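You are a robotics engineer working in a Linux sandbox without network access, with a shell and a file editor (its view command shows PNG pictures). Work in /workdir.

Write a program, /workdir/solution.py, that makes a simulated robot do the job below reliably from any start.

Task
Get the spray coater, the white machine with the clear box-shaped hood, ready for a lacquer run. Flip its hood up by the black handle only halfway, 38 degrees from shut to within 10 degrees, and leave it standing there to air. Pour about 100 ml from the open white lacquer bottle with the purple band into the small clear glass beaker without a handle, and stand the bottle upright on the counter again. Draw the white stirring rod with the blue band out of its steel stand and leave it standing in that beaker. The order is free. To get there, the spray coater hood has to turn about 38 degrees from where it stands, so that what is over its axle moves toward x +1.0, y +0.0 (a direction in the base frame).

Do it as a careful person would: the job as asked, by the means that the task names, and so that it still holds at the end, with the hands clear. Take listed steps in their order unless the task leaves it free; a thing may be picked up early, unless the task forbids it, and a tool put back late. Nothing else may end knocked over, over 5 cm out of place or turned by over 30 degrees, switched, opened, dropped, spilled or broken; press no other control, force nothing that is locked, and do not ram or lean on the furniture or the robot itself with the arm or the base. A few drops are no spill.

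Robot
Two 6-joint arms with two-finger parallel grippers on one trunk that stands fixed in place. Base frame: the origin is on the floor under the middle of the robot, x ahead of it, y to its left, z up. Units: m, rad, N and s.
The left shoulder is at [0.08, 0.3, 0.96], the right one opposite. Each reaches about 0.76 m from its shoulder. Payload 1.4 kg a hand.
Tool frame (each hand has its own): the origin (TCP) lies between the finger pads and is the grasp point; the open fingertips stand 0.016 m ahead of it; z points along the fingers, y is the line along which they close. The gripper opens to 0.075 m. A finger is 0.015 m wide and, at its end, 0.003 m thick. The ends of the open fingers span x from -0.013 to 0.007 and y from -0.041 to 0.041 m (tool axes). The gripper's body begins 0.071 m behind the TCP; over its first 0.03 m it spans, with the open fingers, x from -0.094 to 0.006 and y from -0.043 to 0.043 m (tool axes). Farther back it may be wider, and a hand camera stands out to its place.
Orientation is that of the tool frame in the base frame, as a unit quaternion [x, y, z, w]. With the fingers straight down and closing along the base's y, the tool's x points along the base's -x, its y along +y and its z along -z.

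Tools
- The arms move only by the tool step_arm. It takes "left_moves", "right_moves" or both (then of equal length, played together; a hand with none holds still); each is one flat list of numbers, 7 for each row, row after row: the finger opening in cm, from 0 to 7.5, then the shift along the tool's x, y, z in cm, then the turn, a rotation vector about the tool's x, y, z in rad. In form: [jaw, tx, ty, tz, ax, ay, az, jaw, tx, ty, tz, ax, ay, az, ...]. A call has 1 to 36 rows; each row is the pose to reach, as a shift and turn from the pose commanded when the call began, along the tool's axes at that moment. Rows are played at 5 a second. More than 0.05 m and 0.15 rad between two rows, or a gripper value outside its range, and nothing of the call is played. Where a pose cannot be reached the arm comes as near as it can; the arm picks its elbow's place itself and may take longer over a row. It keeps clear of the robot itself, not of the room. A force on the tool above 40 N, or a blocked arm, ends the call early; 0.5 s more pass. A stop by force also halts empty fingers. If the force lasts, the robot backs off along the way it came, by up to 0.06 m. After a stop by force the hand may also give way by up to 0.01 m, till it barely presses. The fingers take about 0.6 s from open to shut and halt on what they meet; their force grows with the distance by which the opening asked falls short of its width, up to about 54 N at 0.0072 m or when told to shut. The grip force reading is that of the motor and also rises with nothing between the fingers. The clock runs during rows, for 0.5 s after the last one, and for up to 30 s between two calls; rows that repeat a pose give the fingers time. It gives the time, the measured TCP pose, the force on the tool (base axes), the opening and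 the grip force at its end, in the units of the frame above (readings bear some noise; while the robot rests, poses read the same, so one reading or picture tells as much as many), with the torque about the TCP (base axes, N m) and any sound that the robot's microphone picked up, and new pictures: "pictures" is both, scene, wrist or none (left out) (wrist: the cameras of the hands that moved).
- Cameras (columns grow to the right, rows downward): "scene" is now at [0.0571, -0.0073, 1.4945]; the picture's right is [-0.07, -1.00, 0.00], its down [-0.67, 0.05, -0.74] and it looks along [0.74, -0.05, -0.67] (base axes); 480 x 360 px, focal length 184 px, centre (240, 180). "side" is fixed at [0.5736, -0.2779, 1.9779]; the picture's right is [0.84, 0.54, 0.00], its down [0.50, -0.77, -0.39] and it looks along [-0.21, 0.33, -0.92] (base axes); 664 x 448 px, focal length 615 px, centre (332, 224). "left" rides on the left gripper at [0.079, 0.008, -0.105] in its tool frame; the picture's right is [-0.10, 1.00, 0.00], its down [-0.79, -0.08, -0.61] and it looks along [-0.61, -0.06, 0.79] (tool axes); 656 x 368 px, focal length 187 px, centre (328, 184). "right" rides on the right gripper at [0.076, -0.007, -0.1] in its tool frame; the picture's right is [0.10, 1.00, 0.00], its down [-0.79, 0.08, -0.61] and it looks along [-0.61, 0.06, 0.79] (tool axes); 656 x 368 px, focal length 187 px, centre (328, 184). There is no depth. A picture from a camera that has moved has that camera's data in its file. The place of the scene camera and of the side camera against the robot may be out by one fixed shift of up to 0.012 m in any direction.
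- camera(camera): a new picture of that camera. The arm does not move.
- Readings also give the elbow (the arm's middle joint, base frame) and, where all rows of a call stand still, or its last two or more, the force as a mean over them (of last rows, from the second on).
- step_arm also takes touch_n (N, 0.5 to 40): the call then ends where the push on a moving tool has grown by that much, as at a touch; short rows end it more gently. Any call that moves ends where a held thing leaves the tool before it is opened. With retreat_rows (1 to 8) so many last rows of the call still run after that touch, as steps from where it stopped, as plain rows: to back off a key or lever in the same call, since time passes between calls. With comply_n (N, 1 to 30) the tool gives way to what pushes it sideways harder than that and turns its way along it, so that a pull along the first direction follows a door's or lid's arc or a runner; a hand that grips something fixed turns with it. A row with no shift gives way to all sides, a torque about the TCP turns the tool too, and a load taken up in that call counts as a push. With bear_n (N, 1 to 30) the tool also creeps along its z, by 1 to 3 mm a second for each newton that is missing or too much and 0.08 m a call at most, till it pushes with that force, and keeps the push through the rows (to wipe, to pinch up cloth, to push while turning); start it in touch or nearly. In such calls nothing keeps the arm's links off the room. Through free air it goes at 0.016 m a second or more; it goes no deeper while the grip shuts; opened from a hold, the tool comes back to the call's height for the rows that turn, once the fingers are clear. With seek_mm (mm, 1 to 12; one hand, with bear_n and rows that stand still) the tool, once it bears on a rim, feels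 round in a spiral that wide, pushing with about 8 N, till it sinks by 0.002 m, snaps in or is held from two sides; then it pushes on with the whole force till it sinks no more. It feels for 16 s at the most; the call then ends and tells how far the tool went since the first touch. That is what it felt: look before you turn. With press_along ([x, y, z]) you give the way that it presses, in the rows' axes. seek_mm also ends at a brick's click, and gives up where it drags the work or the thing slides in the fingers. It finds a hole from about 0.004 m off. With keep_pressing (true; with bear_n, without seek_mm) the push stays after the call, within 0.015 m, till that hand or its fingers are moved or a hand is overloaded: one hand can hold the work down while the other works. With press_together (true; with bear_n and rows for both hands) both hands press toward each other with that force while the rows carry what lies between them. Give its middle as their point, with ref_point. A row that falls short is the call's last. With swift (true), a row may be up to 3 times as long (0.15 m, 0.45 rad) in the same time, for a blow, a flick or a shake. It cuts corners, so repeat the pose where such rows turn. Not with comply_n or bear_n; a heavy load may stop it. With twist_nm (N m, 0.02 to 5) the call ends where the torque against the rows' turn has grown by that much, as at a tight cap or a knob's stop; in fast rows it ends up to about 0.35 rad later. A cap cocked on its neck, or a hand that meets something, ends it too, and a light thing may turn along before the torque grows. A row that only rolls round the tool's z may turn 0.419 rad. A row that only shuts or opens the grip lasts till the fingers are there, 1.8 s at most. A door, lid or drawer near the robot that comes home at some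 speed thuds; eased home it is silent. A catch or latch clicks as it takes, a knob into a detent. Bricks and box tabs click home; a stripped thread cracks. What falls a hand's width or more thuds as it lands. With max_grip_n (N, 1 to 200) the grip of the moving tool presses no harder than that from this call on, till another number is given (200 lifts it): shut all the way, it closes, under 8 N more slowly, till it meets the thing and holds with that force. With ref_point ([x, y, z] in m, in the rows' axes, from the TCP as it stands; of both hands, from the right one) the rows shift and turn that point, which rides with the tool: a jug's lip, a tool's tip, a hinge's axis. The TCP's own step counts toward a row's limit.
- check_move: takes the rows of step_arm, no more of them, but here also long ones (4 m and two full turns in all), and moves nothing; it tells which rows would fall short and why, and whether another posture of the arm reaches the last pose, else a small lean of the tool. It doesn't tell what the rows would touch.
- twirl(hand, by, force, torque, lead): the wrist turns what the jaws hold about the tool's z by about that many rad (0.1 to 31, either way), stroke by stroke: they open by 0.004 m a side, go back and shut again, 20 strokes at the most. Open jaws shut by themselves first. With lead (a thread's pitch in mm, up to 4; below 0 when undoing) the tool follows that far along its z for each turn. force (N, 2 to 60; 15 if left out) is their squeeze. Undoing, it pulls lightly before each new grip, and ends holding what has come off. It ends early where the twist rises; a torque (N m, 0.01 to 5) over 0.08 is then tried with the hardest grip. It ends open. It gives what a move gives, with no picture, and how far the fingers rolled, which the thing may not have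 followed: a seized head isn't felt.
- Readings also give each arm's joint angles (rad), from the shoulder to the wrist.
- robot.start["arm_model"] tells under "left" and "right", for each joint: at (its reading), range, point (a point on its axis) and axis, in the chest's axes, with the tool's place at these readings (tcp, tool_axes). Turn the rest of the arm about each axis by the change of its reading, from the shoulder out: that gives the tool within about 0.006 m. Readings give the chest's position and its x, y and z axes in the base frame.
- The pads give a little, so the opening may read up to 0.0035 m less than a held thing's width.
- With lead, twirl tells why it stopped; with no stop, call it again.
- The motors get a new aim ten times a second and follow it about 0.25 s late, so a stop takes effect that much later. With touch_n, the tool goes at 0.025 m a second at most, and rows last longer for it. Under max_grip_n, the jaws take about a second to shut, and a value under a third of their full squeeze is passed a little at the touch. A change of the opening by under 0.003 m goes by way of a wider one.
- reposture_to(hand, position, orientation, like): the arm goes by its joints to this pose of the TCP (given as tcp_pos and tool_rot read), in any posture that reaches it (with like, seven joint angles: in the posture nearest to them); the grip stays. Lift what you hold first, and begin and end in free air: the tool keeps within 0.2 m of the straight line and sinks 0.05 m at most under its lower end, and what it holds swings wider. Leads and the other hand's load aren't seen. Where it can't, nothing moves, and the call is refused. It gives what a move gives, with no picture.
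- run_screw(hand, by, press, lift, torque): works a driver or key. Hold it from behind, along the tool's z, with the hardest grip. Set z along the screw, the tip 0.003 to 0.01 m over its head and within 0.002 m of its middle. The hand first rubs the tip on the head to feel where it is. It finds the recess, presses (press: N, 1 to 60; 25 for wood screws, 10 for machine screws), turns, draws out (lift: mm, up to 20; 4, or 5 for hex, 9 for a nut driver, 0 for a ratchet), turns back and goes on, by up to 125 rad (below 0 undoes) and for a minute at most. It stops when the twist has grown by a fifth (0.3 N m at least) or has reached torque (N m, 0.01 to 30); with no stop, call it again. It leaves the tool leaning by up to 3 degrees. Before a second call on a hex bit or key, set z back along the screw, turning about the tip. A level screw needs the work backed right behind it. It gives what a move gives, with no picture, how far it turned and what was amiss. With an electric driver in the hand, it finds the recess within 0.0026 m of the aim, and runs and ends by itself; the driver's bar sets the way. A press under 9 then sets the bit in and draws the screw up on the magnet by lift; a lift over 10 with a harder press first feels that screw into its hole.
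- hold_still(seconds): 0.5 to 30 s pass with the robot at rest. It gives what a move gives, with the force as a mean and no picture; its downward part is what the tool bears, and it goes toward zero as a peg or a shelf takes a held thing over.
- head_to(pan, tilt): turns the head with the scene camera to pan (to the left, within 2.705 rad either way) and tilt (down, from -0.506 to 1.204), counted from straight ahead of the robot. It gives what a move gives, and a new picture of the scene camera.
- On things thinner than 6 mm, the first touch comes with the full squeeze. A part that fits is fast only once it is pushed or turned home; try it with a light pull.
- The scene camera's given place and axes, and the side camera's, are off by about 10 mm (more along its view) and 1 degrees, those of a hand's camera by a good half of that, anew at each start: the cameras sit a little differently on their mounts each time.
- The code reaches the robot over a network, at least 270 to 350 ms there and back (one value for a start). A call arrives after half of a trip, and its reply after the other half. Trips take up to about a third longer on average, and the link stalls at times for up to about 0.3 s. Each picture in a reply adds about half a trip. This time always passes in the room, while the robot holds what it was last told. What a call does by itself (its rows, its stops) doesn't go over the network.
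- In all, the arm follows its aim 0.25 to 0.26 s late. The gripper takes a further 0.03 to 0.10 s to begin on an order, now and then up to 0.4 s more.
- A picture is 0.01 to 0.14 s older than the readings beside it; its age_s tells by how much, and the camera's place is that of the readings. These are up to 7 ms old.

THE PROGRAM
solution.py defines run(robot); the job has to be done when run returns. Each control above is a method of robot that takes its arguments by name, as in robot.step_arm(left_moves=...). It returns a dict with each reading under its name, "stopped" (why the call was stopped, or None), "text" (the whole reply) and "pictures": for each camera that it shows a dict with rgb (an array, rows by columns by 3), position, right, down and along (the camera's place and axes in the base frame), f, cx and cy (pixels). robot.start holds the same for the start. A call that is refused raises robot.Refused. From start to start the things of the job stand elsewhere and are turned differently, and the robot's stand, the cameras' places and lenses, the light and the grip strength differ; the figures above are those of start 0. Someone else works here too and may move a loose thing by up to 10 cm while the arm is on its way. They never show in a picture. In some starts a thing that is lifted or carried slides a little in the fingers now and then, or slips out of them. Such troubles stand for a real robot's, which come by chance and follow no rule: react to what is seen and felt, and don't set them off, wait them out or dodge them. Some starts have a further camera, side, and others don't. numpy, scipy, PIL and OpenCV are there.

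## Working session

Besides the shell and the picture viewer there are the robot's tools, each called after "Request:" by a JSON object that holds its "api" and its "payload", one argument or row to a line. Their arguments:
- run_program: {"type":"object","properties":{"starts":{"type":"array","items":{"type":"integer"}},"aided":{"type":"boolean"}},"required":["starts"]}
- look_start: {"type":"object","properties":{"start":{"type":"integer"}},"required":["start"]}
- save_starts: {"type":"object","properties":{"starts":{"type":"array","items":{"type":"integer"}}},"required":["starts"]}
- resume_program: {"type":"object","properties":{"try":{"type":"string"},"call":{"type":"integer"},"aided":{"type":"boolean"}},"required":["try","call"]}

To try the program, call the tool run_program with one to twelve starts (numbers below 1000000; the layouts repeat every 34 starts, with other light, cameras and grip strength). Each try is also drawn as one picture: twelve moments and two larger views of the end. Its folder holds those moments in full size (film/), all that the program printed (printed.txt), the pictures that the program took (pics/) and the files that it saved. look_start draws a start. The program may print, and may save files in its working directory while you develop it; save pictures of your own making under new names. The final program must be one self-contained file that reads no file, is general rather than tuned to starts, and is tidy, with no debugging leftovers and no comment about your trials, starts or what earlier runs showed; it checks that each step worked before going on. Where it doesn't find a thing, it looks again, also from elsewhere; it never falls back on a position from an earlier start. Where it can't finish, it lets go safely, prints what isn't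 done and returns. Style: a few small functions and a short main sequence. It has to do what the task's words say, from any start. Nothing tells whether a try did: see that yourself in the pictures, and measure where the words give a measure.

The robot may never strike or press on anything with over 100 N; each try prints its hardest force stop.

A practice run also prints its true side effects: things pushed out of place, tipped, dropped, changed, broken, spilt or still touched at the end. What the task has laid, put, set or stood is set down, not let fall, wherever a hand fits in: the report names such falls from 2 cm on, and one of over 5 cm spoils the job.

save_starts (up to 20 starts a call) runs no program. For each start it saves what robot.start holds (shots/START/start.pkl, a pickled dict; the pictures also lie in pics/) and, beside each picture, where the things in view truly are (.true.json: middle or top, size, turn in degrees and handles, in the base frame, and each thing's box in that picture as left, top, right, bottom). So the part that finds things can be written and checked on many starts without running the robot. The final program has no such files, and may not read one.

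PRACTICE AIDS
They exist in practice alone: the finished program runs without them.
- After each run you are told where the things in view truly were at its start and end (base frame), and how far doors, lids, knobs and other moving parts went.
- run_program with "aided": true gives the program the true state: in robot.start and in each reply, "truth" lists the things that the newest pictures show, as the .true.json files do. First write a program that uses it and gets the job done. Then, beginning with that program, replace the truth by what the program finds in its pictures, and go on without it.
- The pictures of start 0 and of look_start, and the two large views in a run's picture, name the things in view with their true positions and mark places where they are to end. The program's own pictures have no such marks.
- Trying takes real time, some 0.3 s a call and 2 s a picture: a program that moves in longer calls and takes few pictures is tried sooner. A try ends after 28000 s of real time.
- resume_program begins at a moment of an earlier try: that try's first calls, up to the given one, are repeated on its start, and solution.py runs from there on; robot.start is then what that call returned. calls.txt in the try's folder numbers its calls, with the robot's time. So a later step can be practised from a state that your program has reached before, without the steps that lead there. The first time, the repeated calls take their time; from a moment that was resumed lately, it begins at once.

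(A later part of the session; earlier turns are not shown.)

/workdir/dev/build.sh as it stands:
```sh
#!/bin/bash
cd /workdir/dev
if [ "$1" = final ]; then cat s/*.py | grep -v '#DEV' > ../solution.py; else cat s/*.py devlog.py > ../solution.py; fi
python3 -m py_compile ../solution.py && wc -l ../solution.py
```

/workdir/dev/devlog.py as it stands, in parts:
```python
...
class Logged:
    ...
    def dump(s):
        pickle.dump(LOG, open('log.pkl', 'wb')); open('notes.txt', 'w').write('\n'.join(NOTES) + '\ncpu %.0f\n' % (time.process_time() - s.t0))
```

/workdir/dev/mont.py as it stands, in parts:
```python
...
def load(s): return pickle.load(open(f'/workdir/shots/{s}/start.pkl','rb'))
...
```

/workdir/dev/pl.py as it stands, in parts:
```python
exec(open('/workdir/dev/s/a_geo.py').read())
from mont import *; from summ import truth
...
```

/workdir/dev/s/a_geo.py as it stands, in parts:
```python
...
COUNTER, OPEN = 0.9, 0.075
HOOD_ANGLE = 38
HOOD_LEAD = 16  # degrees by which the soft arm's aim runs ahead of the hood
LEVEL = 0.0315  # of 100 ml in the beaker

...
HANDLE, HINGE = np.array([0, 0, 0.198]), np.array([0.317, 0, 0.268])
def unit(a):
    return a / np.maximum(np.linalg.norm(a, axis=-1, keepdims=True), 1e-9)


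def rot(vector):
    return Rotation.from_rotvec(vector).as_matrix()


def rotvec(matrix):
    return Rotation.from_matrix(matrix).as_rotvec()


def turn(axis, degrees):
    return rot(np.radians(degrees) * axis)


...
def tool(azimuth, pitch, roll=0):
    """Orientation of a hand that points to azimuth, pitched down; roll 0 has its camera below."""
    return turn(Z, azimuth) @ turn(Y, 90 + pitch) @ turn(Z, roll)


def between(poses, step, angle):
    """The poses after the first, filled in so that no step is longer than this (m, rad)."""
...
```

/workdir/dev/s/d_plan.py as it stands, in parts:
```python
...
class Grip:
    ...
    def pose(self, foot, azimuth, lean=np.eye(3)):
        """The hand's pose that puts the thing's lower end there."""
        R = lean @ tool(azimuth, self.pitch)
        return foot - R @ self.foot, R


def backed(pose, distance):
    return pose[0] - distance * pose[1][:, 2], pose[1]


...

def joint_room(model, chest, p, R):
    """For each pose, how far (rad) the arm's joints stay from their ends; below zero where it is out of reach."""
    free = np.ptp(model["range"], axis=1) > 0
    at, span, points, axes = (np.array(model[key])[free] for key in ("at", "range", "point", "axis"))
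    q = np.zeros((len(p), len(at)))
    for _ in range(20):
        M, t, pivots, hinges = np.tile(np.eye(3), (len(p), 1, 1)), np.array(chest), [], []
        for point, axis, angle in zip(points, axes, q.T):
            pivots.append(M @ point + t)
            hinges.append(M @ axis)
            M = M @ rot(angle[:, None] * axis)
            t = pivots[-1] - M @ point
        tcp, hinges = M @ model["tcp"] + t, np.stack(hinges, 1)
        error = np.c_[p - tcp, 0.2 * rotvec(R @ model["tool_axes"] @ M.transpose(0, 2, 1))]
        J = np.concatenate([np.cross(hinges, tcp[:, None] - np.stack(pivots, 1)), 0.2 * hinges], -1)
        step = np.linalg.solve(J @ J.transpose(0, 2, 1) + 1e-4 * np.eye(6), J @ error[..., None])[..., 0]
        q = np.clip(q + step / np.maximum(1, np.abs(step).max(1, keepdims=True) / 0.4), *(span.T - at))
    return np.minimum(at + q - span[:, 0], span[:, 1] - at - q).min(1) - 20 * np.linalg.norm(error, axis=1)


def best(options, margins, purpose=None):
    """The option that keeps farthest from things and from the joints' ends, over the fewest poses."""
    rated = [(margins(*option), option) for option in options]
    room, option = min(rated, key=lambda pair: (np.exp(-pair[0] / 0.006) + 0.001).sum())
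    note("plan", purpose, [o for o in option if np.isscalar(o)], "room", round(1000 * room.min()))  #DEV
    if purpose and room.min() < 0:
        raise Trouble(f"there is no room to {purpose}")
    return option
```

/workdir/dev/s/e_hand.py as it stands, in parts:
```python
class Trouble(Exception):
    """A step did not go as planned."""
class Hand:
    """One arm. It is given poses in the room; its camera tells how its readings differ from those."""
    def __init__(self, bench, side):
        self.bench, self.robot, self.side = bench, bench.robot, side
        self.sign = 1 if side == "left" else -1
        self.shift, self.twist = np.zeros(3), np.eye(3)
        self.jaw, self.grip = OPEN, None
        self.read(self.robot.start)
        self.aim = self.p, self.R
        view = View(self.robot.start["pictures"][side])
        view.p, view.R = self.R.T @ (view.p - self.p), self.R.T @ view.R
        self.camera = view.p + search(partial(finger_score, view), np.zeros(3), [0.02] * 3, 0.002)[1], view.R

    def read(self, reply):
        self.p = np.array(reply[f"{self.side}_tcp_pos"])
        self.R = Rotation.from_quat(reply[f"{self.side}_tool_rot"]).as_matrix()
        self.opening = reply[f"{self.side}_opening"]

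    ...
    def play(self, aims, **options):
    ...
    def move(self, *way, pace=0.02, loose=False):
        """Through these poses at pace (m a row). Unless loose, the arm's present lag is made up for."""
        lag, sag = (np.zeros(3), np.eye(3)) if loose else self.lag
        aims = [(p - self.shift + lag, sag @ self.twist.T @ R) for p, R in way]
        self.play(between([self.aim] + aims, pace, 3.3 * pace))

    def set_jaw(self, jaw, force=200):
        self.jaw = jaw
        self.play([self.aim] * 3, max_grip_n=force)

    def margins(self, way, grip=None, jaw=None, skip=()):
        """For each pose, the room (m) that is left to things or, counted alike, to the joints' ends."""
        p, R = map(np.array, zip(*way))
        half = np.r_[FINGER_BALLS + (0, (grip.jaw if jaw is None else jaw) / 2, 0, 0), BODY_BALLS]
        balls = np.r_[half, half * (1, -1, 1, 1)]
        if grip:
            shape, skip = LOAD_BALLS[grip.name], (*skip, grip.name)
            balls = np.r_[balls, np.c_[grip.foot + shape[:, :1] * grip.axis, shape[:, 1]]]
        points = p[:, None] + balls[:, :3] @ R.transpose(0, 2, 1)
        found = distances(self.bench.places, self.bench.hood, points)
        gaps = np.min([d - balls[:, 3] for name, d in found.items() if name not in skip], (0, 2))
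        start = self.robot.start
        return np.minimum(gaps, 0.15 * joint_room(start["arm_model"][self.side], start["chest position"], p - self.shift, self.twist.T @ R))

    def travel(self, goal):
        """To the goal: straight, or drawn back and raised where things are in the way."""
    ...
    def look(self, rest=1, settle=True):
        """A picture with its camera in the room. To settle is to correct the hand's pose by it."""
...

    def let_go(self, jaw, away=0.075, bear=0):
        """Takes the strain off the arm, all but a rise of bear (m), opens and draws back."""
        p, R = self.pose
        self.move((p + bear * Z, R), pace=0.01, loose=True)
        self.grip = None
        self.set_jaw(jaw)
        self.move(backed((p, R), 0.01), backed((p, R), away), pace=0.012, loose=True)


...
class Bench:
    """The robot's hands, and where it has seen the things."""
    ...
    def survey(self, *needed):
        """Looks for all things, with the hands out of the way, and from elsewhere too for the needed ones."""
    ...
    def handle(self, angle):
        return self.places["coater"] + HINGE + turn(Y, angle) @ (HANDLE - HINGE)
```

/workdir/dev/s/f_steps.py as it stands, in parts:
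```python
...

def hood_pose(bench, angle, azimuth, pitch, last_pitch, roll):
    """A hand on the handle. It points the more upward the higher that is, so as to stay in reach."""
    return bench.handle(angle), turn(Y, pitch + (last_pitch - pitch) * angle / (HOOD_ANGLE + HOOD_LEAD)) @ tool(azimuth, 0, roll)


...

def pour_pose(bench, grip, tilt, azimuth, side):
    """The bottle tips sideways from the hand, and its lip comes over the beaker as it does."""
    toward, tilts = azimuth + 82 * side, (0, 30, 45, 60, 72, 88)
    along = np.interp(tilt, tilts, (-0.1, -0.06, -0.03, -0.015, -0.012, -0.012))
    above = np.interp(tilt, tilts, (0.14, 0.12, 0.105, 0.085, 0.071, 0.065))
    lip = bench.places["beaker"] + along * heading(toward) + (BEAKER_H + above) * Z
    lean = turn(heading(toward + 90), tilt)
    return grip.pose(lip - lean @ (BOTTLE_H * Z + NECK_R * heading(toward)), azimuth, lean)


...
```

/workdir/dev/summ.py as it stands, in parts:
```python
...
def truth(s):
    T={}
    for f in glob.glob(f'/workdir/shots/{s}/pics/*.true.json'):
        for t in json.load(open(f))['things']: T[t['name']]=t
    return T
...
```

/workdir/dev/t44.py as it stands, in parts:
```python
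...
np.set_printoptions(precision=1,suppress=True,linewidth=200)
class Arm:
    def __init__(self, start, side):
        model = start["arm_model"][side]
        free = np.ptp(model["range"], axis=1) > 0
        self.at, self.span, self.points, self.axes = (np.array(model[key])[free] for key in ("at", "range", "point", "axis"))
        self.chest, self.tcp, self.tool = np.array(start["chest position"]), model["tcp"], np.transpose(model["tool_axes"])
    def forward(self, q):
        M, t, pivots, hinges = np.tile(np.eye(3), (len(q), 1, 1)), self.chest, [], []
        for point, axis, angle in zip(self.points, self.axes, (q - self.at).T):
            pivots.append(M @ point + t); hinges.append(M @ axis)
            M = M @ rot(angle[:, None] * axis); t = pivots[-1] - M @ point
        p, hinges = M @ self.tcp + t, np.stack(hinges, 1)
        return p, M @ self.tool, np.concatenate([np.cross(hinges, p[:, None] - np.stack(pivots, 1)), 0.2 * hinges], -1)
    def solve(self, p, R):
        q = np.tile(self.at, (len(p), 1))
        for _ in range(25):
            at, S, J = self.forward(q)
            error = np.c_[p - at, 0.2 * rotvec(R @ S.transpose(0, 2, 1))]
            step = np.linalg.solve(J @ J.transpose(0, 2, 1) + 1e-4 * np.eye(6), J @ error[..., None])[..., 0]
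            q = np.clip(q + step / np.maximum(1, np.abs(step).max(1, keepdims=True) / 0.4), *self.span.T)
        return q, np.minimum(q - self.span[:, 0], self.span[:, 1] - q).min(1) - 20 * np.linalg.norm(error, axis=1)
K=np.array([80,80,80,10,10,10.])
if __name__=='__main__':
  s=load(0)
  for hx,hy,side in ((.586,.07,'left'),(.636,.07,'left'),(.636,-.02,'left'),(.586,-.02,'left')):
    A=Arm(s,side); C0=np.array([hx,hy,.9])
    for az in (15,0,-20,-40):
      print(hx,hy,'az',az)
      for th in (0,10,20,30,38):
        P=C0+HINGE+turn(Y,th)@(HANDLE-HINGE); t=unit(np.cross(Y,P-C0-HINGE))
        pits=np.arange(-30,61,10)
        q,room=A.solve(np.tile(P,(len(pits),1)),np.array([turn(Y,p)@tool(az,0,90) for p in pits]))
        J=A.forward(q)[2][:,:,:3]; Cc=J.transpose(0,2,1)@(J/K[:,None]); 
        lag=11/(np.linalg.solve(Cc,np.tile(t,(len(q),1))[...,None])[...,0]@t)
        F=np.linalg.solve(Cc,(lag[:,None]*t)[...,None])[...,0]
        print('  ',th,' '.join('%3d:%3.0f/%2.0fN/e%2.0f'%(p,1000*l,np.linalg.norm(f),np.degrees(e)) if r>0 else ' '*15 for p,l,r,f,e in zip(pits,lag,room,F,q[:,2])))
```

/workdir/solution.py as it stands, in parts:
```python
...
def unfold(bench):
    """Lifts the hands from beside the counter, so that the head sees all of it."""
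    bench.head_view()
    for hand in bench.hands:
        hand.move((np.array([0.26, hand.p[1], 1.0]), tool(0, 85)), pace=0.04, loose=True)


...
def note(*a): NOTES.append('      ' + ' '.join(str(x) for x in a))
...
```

```bash
cd /workdir/dev; cat summ.py | head -20; cat t42.py | head -50; ls ../shots | tr '\n' ' '
```

```text
import json,glob,pickle,sys,os
import numpy as np
def truth(s):
    T={}
    for f in glob.glob(f'/workdir/shots/{s}/pics/*.true.json'):
        for t in json.load(open(f))['things']: T[t['name']]=t
    return T
if __name__=='__main__':
  for s in sorted(int(x) for x in os.listdir('shots')):
    d=pickle.load(open(f'shots/{s}/start.pkl','rb'))
    T=truth(s)
    h=T['spray coater hood']
    b=np.array(T['lacquer bottle']['centre'][:2]); k=np.array(T['lab beaker']['centre'][:2]); r=np.array(T['stirring rod']['centre'][:2])
    print(s,'H',h['handles'][0],'ax',h['axis'][0],'bot',b,'bk',k,'rod',r,'d %.2f %.2f'%(np.linalg.norm(b-k),np.linalg.norm(k-r)),'L',np.round(d['left_tcp_pos'],2),'R',np.round(d['right_tcp_pos'],2),T['lacquer bottle']['size'][1:],T['lab beaker']['size'][1:], d['pictures']['scene']['rgb'].shape[:2], round(d['pictures']['scene']['f']))
from lab import *
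np.set_printoptions(precision=2)
L=loadlog('007_start0')
for i in list(range(13,25))+[32,35,36]:
    t,r=L[i]; s='left' if i<30 else 'right'; T={x['name']:x for x in r.get('truth',[])}
    print(i+1,t[-25:],r[s+'_force'],r[s+'_moment'],np.degrees(r[s+'_joint angles']).round(1),r[s+'_finger_force'],T.get('spray coater hood',{}).get('handles'))
print(L[20][1]['text'][:1200]); print(T.get('spray coater hood')); print([x for x in L[0][1]['truth'] if 'hood' in x['name']])
ims=[L[i][1]['pictures']['left']['rgb'] for i in(10,12,15)]+[L[99][1]['pictures']['left']['rgb'],L[97][1]['pictures']['left']['rgb'],L[93][1]['pictures']['left']['rgb']]
save('/tmp/a.png',mont(ims,3))
0 1 10 1038 11 12 13 14 15 16 17 18 19 2 20 21 22 23 24 25 26 27 28 29 3 30 31 32 33 34 35 36 37 4 5 50039 6 7 8 9 
```

```bash
cd /workdir/dev; python3 - <<'EOF'
import re
p='s/d_plan.py'; s=open(p).read()
a=s.index('def joint_room'); b=s.index('def best(')
s=s[:a]+'''class Arm:
    """An arm's joints. The methods take many poses at once."""

    def __init__(self, start, side):
        model = start["arm_model"][side]
        free = np.ptp(model["range"], axis=1) > 0
        self.at, self.span, self.points, self.axes = (np.array(model[k])[free] for k in ("at", "range", "point", "axis"))
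        self.chest, self.tcp, self.tool = start["chest position"], model["tcp"], np.transpose(model["tool_axes"])

    def forward(self, q):
        """Position, orientation and how both change with each joint."""
        M, t, pivots, hinges = np.tile(np.eye(3), (len(q), 1, 1)), self.chest, [], []
        for point, axis, angle in zip(self.points, self.axes, (q - self.at).T):
            pivots.append(M @ point + t)
            hinges.append(M @ axis)
            M = M @ rot(angle[:, None] * axis)
            t = pivots[-1] - M @ point
        p, hinges = M @ self.tcp + t, np.stack(hinges, 1)
        return p, M @ self.tool, np.concatenate([np.cross(hinges, p[:, None] - np.stack(pivots, 1)), 0.2 * hinges], -1)

    def solve(self, p, R):
        """The joint angles, and how far (rad) they stay from their ends: below zero where a pose is out of reach."""
        q = np.tile(self.at, (len(p), 1))
        for _ in range(20):
            at, S, J = self.forward(q)
            error = np.c_[p - at, 0.2 * rotvec(R @ S.swapaxes(1, 2))]
            step = np.linalg.solve(J @ J.swapaxes(1, 2) + 1e-4 * np.eye(6), J @ error[..., None])[..., 0]
            q = np.clip(q + step / np.maximum(1, np.abs(step).max(1, keepdims=True) / 0.4), *self.span.T)
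        return q, np.minimum(q - self.span[:, 0], self.span[:, 1] - q).min(1) - 20 * np.linalg.norm(error, axis=1)

    def strain(self, p, R, along, push):
        """The aims under which the soft joints push (N) a guided thing along its way, giving as little as may be."""
        q = self.solve(p, R)[0]
        J = self.forward(q)[2][..., :3]
        give = J / STIFFNESS[:, None]
        force = np.linalg.solve(J.swapaxes(1, 2) @ give + 0.0005 * np.eye(3), along[..., None])
        return self.forward(q + (give @ (force * push / (along[:, None] @ force)))[..., 0])[:2]


'''+s[b:]
open(p,'w').write(s)
p='s/a_geo.py'; s=open(p).read()
s=s.replace('HOOD_LEAD = 16  # degrees by which the soft arm\'s aim runs ahead of the hood\n','HOOD_WEIGHT, HOOD_DRAG = 4, 6  # N at the handle\nSTIFFNESS = np.array([80, 80, 80, 10, 10, 10])  # N m / rad\n')
open(p,'w').write(s)
p='s/e_hand.py'; s=open(p).read()
s=s.replace('''        self.sign = 1 if side == "left" else -1
''','''        self.arm, self.sign = Arm(self.robot.start, side), 1 if side == "left" else -1
''')
s=s.replace('''        start = self.robot.start
        return np.minimum(gaps, 0.15 * joint_room(start["arm_model"][self.side], start["chest position"], p - self.shift, self.twist.T @ R))
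''','''        return np.minimum(gaps, 0.15 * self.arm.solve(p - self.shift, self.twist.T @ R)[1])
''')
s=s.replace('''    def let_go(self, jaw, away=0.075, bear=0):
        """Takes the strain off the arm, all but a rise of bear (m), opens and draws back."""
        p, R = self.pose
        self.move((p + bear * Z, R), pace=0.01, loose=True)
        self.grip = None
''','''    def let_go(self, jaw, away=0.075, relax=True):
        """Takes the strain off the arm, opens and draws back."""
        p, R = self.pose
        if relax:
            self.move((p, R), pace=0.01, loose=True)
        self.grip = None
''')
open(p,'w').write(s)
p='s/f_steps.py'; s=open(p).read()
a=s.index('def hood_pose'); b=s.index('def pour_pose')
s=s[:a]+'''def hood_pose(hand, angle, shut, raised, roll):
    """A hand on the near half of the handle. Its azimuth and pitch change with the angle, so as to stay in reach."""
    azimuth, pitch = shut + np.subtract(raised, shut) * angle / HOOD_ANGLE
    return hand.bench.handle(angle) + 0.018 * hand.sign * Y, turn(Y, pitch) @ tool(azimuth * hand.sign, 0, roll)


def hood_aims(hand, way, push):
    """What to command so that the hand lifts the handle with push (N) at these poses."""
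    p, R = map(np.array, zip(*way))
    along = unit(np.cross(Y, p - hand.bench.places["coater"] - HINGE))
    return list(zip(*hand.arm.strain(p - hand.shift, hand.twist.T @ R, along, push)))


def hood_margins(hand, *posture):
    """Also counts how far the strained arm stays from being stopped as blocked."""
    start = hand.bench.hood
    way = [hood_pose(hand, angle, *posture) for angle in np.linspace(start, HOOD_ANGLE + 2, 7)]
    lags = [max(np.linalg.norm(q - p), 0.33 * np.linalg.norm(rotvec(S @ R.T)))
            for (p, R), (q, S) in zip(way, hood_aims(hand, way, HOOD_WEIGHT + HOOD_DRAG))]
    way += [backed(way[0], distance) for distance in (0.11, 0.07, 0.03)] + [backed(way[-1], 0.075)]
    return np.r_[hand.margins(way, jaw=0.035, skip=["hood"]), (0.125 - np.array(lags)) / 2]


def swing_hood(hand, *posture):
    """Pushes harder until the hood gives, and follows it to its angle."""
    bench = hand.bench

    def bearing():
        x, _, z = hand.pose[0] - bench.places["coater"] - HINGE
        return np.degrees(np.arctan2(z, -x))

    def press(angle, push):
        hand.play(between([hand.aim] + 2 * hood_aims(hand, [hood_pose(hand, angle, *posture)], push), 0.01, 0.03))

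    hand.shift = hood_pose(hand, bench.hood, *posture)[0] - hand.p
    zero, sign = bearing() - bench.hood, np.sign(HOOD_ANGLE - bench.hood)
    push = HOOD_WEIGHT + sign * HOOD_DRAG / 2
    try:
        while sign * (HOOD_ANGLE - bench.hood) > 0.7:
            if abs(push - HOOD_WEIGHT) > 2.5 * HOOD_DRAG or hand.opening < 0.005:
                raise Trouble("the hood does not follow the hand")
            press(bench.hood + sign * 2, push)
            gain = bearing() - zero - bench.hood
            bench.hood += gain
            push += sign * np.clip(1 - sign * gain / 2.5, -1, 1)
            note("hood", bench.hood.round(1), "push", round(push, 1))  #DEV
    finally:
        bench.hood = bearing() - zero
        press(bench.hood, HOOD_WEIGHT - 1)


def raise_hood(bench):
    bench.survey("hood")
    if abs(bench.hood - HOOD_ANGLE) < 5:
        return
    shut, raised = product((0, 12, 24), (0, 12, 24, 36)), product((-15, 0, 15), (-12, -24))
    hand, *posture = best(product(bench.hands, shut, raised, (90, -90)), hood_margins, "reach the handle")
    hand.jaw, grasp = 0.035, hood_pose(hand, bench.hood, *posture)
    hand.travel(backed(grasp, 0.11))
    for distance in (0.055, -0.001):
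        hand.look()
        hand.move(backed(grasp, distance), pace=0.012)
    try:
        hand.set_jaw(0, force=15)
        if not 0.005 < hand.opening < 0.02:
            raise Trouble("the fingers missed the handle")
        swing_hood(hand, *posture)
    finally:
        hand.let_go(0.035, relax=False)
    bench.survey("hood")
    if abs(bench.hood - HOOD_ANGLE) > 5:
        raise Trouble(f"the hood stands at {bench.hood:.0f} degrees")


'''+s[b:]
open(p,'w').write(s)
EOF
sed -i 's/note("plan", purpose, \[o for o in option if np.isscalar(o)\]/note("plan", purpose, [getattr(o, "side", o) for o in option if not isinstance(o, list)]/' s/d_plan.py
./build.sh
cat > fake.py <<'EOF'
import sys,time,pickle
exec(open('/workdir/solution.py').read())
from mont import load
from summ import truth
class FR:
    def __init__(s,st): s.start=st
def fake(n):
    st=load(n); T=truth(n)
    b=Bench.__new__(Bench); b.robot=FR(st); b.hood=0; b.hands=[]
    for side in('left','right'):
        h=Hand.__new__(Hand); h.bench=b; h.robot=b.robot; h.side=side; h.sign=1 if side=='left' else -1; h.arm=Arm(st,side); h.shift=np.zeros(3); h.twist=np.eye(3); h.jaw=OPEN; h.grip=None; h.read(st); h.aim=h.p,h.R; b.hands.append(h)
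    f=lambda k: np.r_[T[k]['centre'][:2],.9]
    b.places=dict(coater=np.r_[T['spray coater hood']['handles'][0][:2],.9],bottle=f('lacquer bottle'),beaker=f('lab beaker'),rod=f('stirring rod'),stand=f('stirring rod'))
    return b
EOF
cat > t46.py <<'EOF'
from fake import *
for n in range(34):
    b=fake(n); t=time.time()
    shut, raised = product((0, 12, 24), (0, 12, 24, 36)), product((-15, 0, 15), (-12, -24))
    hand,*po=best(product(b.hands, shut, raised, (90, -90)), hood_margins)
    m=hood_margins(hand,*po)
    print(n,b.places['coater'][:2]*1000,hand.side,po,'geo',(1000*m[:11]).round().astype(int),'lag',(125-2000*m[11:]).round().astype(int),'%.1f'%(time.time()-t))
EOF
python3 t46.py
```

```text
832 ../solution.py
0 [586.  70.] left [(24, 24), (15, -12), 90] geo [47 59 76 78 70 53 41 37 69 61 30] lag [63 65 64 59 51 41 33] 3.8
1 [586.  70.] left [(24, 12), (15, -12), 90] geo [39 47 65 71 59 50 42 42 52 53 31] lag [63 65 63 58 50 41 33] 3.9
2 [586. -30.] right [(24, 12), (0, -12), -90] geo [48 69 79 71 61 54 48 37 46 51 43] lag [65 67 66 62 50 37 27] 3.9
3 [586.  70.] left [(24, 12), (15, -12), 90] geo [40 48 66 71 59 50 42 42 52 54 31] lag [63 65 63 58 50 41 33] 5.1
4 [586.  70.] left [(24, 24), (15, -12), 90] geo [32 48 69 78 70 53 41 36 69 45 29] lag [63 65 64 59 51 41 33] 4.1
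5 [586.  70.] left [(24, 12), (15, -12), 90] geo [70 70 73 71 59 50 42 43 52 62 31] lag [63 65 63 58 50 41 33] 4.3
6 [636.  70.] left [(24, 12), (0, -12), 90] geo [33 38 56 72 64 58 53 52 62 47 50] lag [72 78 75 66 50 36 26] 5.7
7 [586.  20.] left [(24, 12), (0, -12), 90] geo [60 67 77 71 61 53 47 35 44 53 42] lag [65 66 65 61 50 37 27] 5.5
8 [586. 120.] left [(12, 36), (15, -12), 90] geo [53 65 83 95 78 61 46 66 51 51 36] lag [56 70 80 73 55 41 31] 3.7
9 [586.  70.] left [(0, 36), (15, -12), 90] geo [51 60 79 97 79 58 38 88 64 50 26] lag [56 75 85 75 55 41 34] 4.9
10 [586.  20.] left [(24, 12), (0, -12), 90] geo [60 67 77 71 61 53 47 35 44 53 42] lag [65 66 65 61 50 37 27] 5.9
11 [586.  70.] left [(24, 24), (15, -12), 90] geo [37 52 72 78 70 53 41 37 48 51 29] lag [63 65 64 59 51 41 33] 4.8
12 [586.  70.] left [(24, 24), (15, -12), 90] geo [42 55 74 78 70 53 41 36 69 56 29] lag [63 65 64 59 51 41 33] 3.8
13 [586. 120.] left [(0, 36), (15, -12), 90] geo [ 38  53  72  92  78  61  45 103  97  62  35] lag [53 74 89 80 56 40 32] 3.9
14 [586.  20.] left [(12, 0), (0, -12), 90] geo [57 67 62 57 53 50 48 46 43 47 43] lag [70 78 73 60 47 36 28] 3.6
15 [586.  70.] left [(0, 36), (15, -12), 90] geo [31 45 68 93 79 58 38 77 50 31 26] lag [56 75 85 75 55 41 34] 4.3
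16 [586. 120.] left [(24, 0), (15, -12), 90] geo [64 68 62 58 54 51 49 44 57 69 41] lag [62 68 66 58 48 39 32] 4.3
17 [636. 120.] left [(24, 0), (0, -24), 90] geo [55 64 57 52 49 46 45 50 55 54 41] lag [72 81 74 56 37 25 17] 4.5
18 [586.  70.] left [(24, 24), (15, -12), 90] geo [38 52 72 78 70 53 41 36 69 52 29] lag [63 65 64 59 51 41 33] 4.0
19 [586.  70.] left [(24, 12), (15, -12), 90] geo [69 70 73 71 59 50 42 42 52 62 31] lag [63 65 63 58 50 41 33] 4.9
20 [586.  70.] left [(24, 12), (15, -12), 90] geo [69 70 73 71 59 50 42 42 52 62 31] lag [64 65 63 58 50 41 33] 4.6
21 [586. -30.] right [(24, 12), (0, -12), -90] geo [45 69 79 71 61 54 48 37 46 49 43] lag [65 67 66 62 50 37 27] 4.3
22 [586.  70.] left [(0, 36), (15, -12), 90] geo [60 69 85 97 79 58 38 85 64 58 26] lag [56 75 85 75 55 41 34] 4.1
23 [586.  70.] left [(24, 24), (15, -12), 90] geo [44 57 75 78 70 53 41 37 44 44 30] lag [63 65 64 59 51 41 33] 4.9
24 [586.  70.] left [(24, 12), (15, -12), 90] geo [64 70 73 71 59 50 42 42 52 62 31] lag [63 65 63 58 50 41 33] 3.9
25 [586. 120.] left [(24, 0), (15, -12), 90] geo [55 68 62 58 54 51 49 44 57 55 41] lag [62 68 66 58 48 39 32] 5.0
26 [636. -80.] right [(24, 12), (0, -12), -90] geo [25 47 72 72 65 59 55 37 53 44 51] lag [72 79 76 67 50 36 25] 4.2
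27 [636. 120.] left [(24, 0), (0, -24), 90] geo [55 64 57 52 49 46 45 56 57 55 41] lag [72 81 74 56 37 25 17] 4.8
28 [586.  70.] left [(24, 24), (15, -12), 90] geo [32 48 69 78 70 53 41 37 50 45 29] lag [63 65 64 59 51 41 33] 4.7
29 [586.  20.] left [(24, 12), (0, -12), 90] geo [60 67 77 71 61 53 47 35 44 53 42] lag [65 66 65 61 50 37 27] 5.2
30 [586. -30.] right [(12, 0), (0, -12), -90] geo [48 49 58 58 54 51 49 41 33 35 44] lag [70 78 73 61 46 35 28] 4.9
31 [586. -30.] right [(24, 12), (0, -12), -90] geo [59 69 79 71 61 54 48 37 45 55 43] lag [65 67 66 62 50 37 27] 4.6
32 [586.  70.] left [(24, 24), (15, -12), 90] geo [46 59 76 78 70 53 41 36 69 60 29] lag [63 65 64 59 51 41 33] 3.8
33 [636. 120.] left [(24, 0), (0, -24), 90] geo [55 64 57 52 49 46 45 49 51 55 41] lag [72 81 74 56 38 25 17] 4.0
```

```bash
cd /workdir/dev; cat > x1.py <<'EOF'

def run(robot):
    robot = Logged(robot); bench = Bench(robot); unfold(bench)
    try: raise_hood(bench)
    except Trouble as t: print(t)
    robot.dump()
EOF
cat s/*.py devlog.py x1.py > ../solution.py
```

```text
(no output)
```

Request:
{"api": "run_program", "payload": {
  "starts": [0,26],
  "aided": true
}}

```text
start 0: the program ran to its end; ended at 80 s after 41 calls; force stops 0; side effects: none; picture: runs/010_start0/film.png
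truly, at the start (base frame, m): spray coater hood middle [0.727, 0.07, 1.112], turned to -0.0 degrees (shut 0.0, open 75.0); lacquer bottle middle [0.433, -0.146, 0.994], turned -60.0 degrees; lab beaker middle [0.476, 0.059, 0.947], turned -90.0 degrees; wash counter top [0.5, -0.1, 0.9], turned -90.0 degrees; stirring rod middle [0.445, 0.174, 1.008], turned -180.0 degrees; stirring rod stand middle [0.445, 0.174, 0.937], turned -180.0 degrees; lid middle [0.52, -0.26, 0.908], turned -180.0 degrees; potting mould middle [0.5, 0.482, 0.925], turned -90.0 degrees; spray coater power switch middle [0.603, 0.202, 0.946], turned to -7.0 degrees (shut -7.0, open 7.0); spray coater start button middle [0.604, 0.154, 0.946], slid to -0.0 (shut 0.0, open 0.003); spray coater stop button middle [0.604, 0.104, 0.946], slid to -0.0 (shut 0.0, open 0.003); measuring jug middle [0.5, 0.642, 0.972], turned -90.0 degrees; wash cupboard second door middle [0.41, 0.365, 0.493], turned to 0.0 degrees (shut 0.0, open 95.0); vacuum chamber pump switch middle [0.633, 0.552, 0.943], turned to -7.0 degrees (shut -7.0, open 7.0); wash cupboard third door middle [0.41, -0.125, 0.493], turned to 0.0 degrees (shut 0.0, open 95.0); vacuum chamber power switch middle [0.633, 0.596, 0.943], turned to -7.0 degrees (shut -7.0, open 7.0)
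truly, at the end (base frame, m): spray coater hood middle [0.72, 0.07, 1.197], turned to 26.7 degrees (shut 0.0, open 75.0); lacquer bottle middle [0.433, -0.146, 0.994], turned -60.0 degrees; lab beaker middle [0.476, 0.059, 0.947], turned -90.0 degrees; wash counter top [0.5, -0.1, 0.9], turned -90.0 degrees; stirring rod middle [0.445, 0.174, 1.008], turned -180.0 degrees; potting mould middle [0.5, 0.482, 0.925], turned -90.0 degrees; stirring rod stand middle [0.445, 0.174, 0.937], turned -180.0 degrees; lid middle [0.52, -0.26, 0.908], turned -180.0 degrees; measuring jug middle [0.5, 0.642, 0.972], turned -90.0 degrees; spray coater power switch middle [0.603, 0.202, 0.946], turned to -7.0 degrees (shut -7.0, open 7.0); vacuum chamber pump switch middle [0.633, 0.552, 0.943], turned to -7.0 degrees (shut -7.0, open 7.0); circuit board middle [0.5, -0.7, 0.908], turned -180.0 degrees; vacuum chamber power switch middle [0.633, 0.596, 0.943], turned to -7.0 degrees (shut -7.0, open 7.0); spray coater start button middle [0.604, 0.154, 0.946], slid to -0.0 (shut 0.0, open 0.003)
truly, parts that move: spray coater hood turns from 0 (shut) to 75 (open) degrees: -0 at the start, -0 to 35.9 on the way, 26.7 at the end; spray coater power switch turns from -7 (shut) to 7 (open) degrees: -7 at the start, -7 to -7 on the way, -7 at the end; spray coater start button slides from 0 (shut) to 3 (open) mm: -0 at the start, -0 to -0 on the way, -0 at the end; spray coater stop button slides from 0 (shut) to 3 (open) mm: -0 at the start, -0 to -0 on the way, -0 at the end; wash cupboard second door turns from 0 (shut) to 95 (open) degrees: 0 at the start, 0 to 0 on the way, 0 at the end; vacuum chamber pump switch turns from -7 (shut) to 7 (open) degrees: -7 at the start, -7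 to -7 on the way, -7 at the end; wash cupboard third door turns from 0 (shut) to 95 (open) degrees: 0 at the start, 0 to 0 on the way, 0 at the end; vacuum chamber power switch turns from -7 (shut) to 7 (open) degrees: -7 at the start, -7 to -7 on the way, -7 at the end
the hood stands at 27 degrees

start 26: the program ran to its end; ended at 52 s after 23 calls; force stops 0; side effects: none; picture: runs/010_start26/film.png
truly, at the start (base frame, m): spray coater hood middle [0.777, -0.08, 1.112], turned to -0.0 degrees (shut 0.0, open 75.0); lacquer bottle middle [0.523, -0.169, 0.994], turned -116.0 degrees; lab beaker middle [0.58, 0.035, 0.947], turned 175.0 degrees; wash counter top [0.55, -0.25, 0.9], turned -90.0 degrees; stirring rod middle [0.495, 0.114, 1.008], turned -180.0 degrees; potting mould middle [0.55, 0.422, 0.925], turned -90.0 degrees; stirring rod stand middle [0.495, 0.114, 0.937], turned -180.0 degrees; vacuum chamber pump switch middle [0.683, 0.402, 0.943], turned to -7.0 degrees (shut -7.0, open 7.0); vacuum chamber power switch middle [0.683, 0.446, 0.943], turned to -7.0 degrees (shut -7.0, open 7.0); measuring jug middle [0.55, 0.582, 0.972], turned -90.0 degrees; spray coater power switch middle [0.653, 0.052, 0.946], turned to -7.0 degrees (shut -7.0, open 7.0); spray coater start button middle [0.654, 0.004, 0.946], slid to -0.0 (shut 0.0, open 0.003); wash cupboard third door middle [0.46, -0.275, 0.493], turned to 0.0 degrees (shut 0.0, open 95.0); wash cupboard second door middle [0.46, 0.215, 0.493], turned to 0.0 degrees (shut 0.0, open 95.0); ultraviolet curing box power switch middle [0.763, -0.461, 1.048], turned to -7.0 degrees (shut -7.0, open 7.0); vacuum chamber vent valve middle [0.794, 0.215, 1.035],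 turned to 0.0 degrees (shut 0.0, open 90.0)
truly, at the end (base frame, m): spray coater hood middle [0.777, -0.08, 1.112], turned to -0.0 degrees (shut 0.0, open 75.0); lacquer bottle middle [0.523, -0.169, 0.994], turned -116.0 degrees; lab beaker middle [0.58, 0.035, 0.947], turned 175.0 degrees; wash counter top [0.55, -0.25, 0.9], turned -90.0 degrees; stirring rod middle [0.495, 0.114, 1.008], turned -180.0 degrees; spray coater stop button middle [0.654, -0.046, 0.946], slid to -0.0 (shut 0.0, open 0.003); spray coater start button middle [0.654, 0.004, 0.946], slid to -0.0 (shut 0.0, open 0.003); spray coater power switch middle [0.653, 0.052, 0.946], turned to -7.0 degrees (shut -7.0, open 7.0); spray coater nozzle middle [0.829, -0.01, 1.121], slid to 0.0 (shut 0.0, open 0.14); stirring rod stand middle [0.495, 0.114, 0.937], turned -180.0 degrees; potting mould middle [0.55, 0.422, 0.925], turned -90.0 degrees; spray coater dip tube middle [0.85, -0.3, 1.122], slid to 0.21 (shut 0.0, open 0.21); vacuum chamber vent valve middle [0.794, 0.215, 1.035], turned to 0.0 degrees (shut 0.0, open 90.0); measuring jug middle [0.55, 0.582, 0.972], turned -90.0 degrees; lid middle [0.57, -0.41, 0.908], turned -180.0 degrees; ultraviolet curing box power switch middle [0.763, -0.461, 1.048], turned to -7.0 degrees (shut -7.0, open 7.0)
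truly, parts that move: spray coater hood turns from 0 (shut) to 75 (open) degrees: -0 at the start, -0 to 1.1 on the way, -0 at the end; vacuum chamber pump switch turns from -7 (shut) to 7 (open) degrees: -7 at the start, -7 to -7 on the way, -7 at the end; vacuum chamber power switch turns from -7 (shut) to 7 (open) degrees: -7 at the start, -7 to -7 on the way, -7 at the end; spray coater power switch turns from -7 (shut) to 7 (open) degrees: -7 at the start, -7 to -7 on the way, -7 at the end; spray coater start button slides from 0 (shut) to 3 (open) mm: -0 at the start, -0 to -0 on the way, -0 at the end; wash cupboard third door turns from 0 (shut) to 95 (open) degrees: 0 at the start, 0 to 0 on the way, 0 at the end; wash cupboard second door turns from 0 (shut) to 95 (open) degrees: 0 at the start, 0 to 0 on the way, 0 at the end; ultraviolet curing box power switch turns from -7 (shut) to 7 (open) degrees: -7 at the start, -7 to -7 on the way, -7 at the end
stopped in row 2 (right hand): the arm was blocked (hand on something outside); the commanded pose is now the measured one
```

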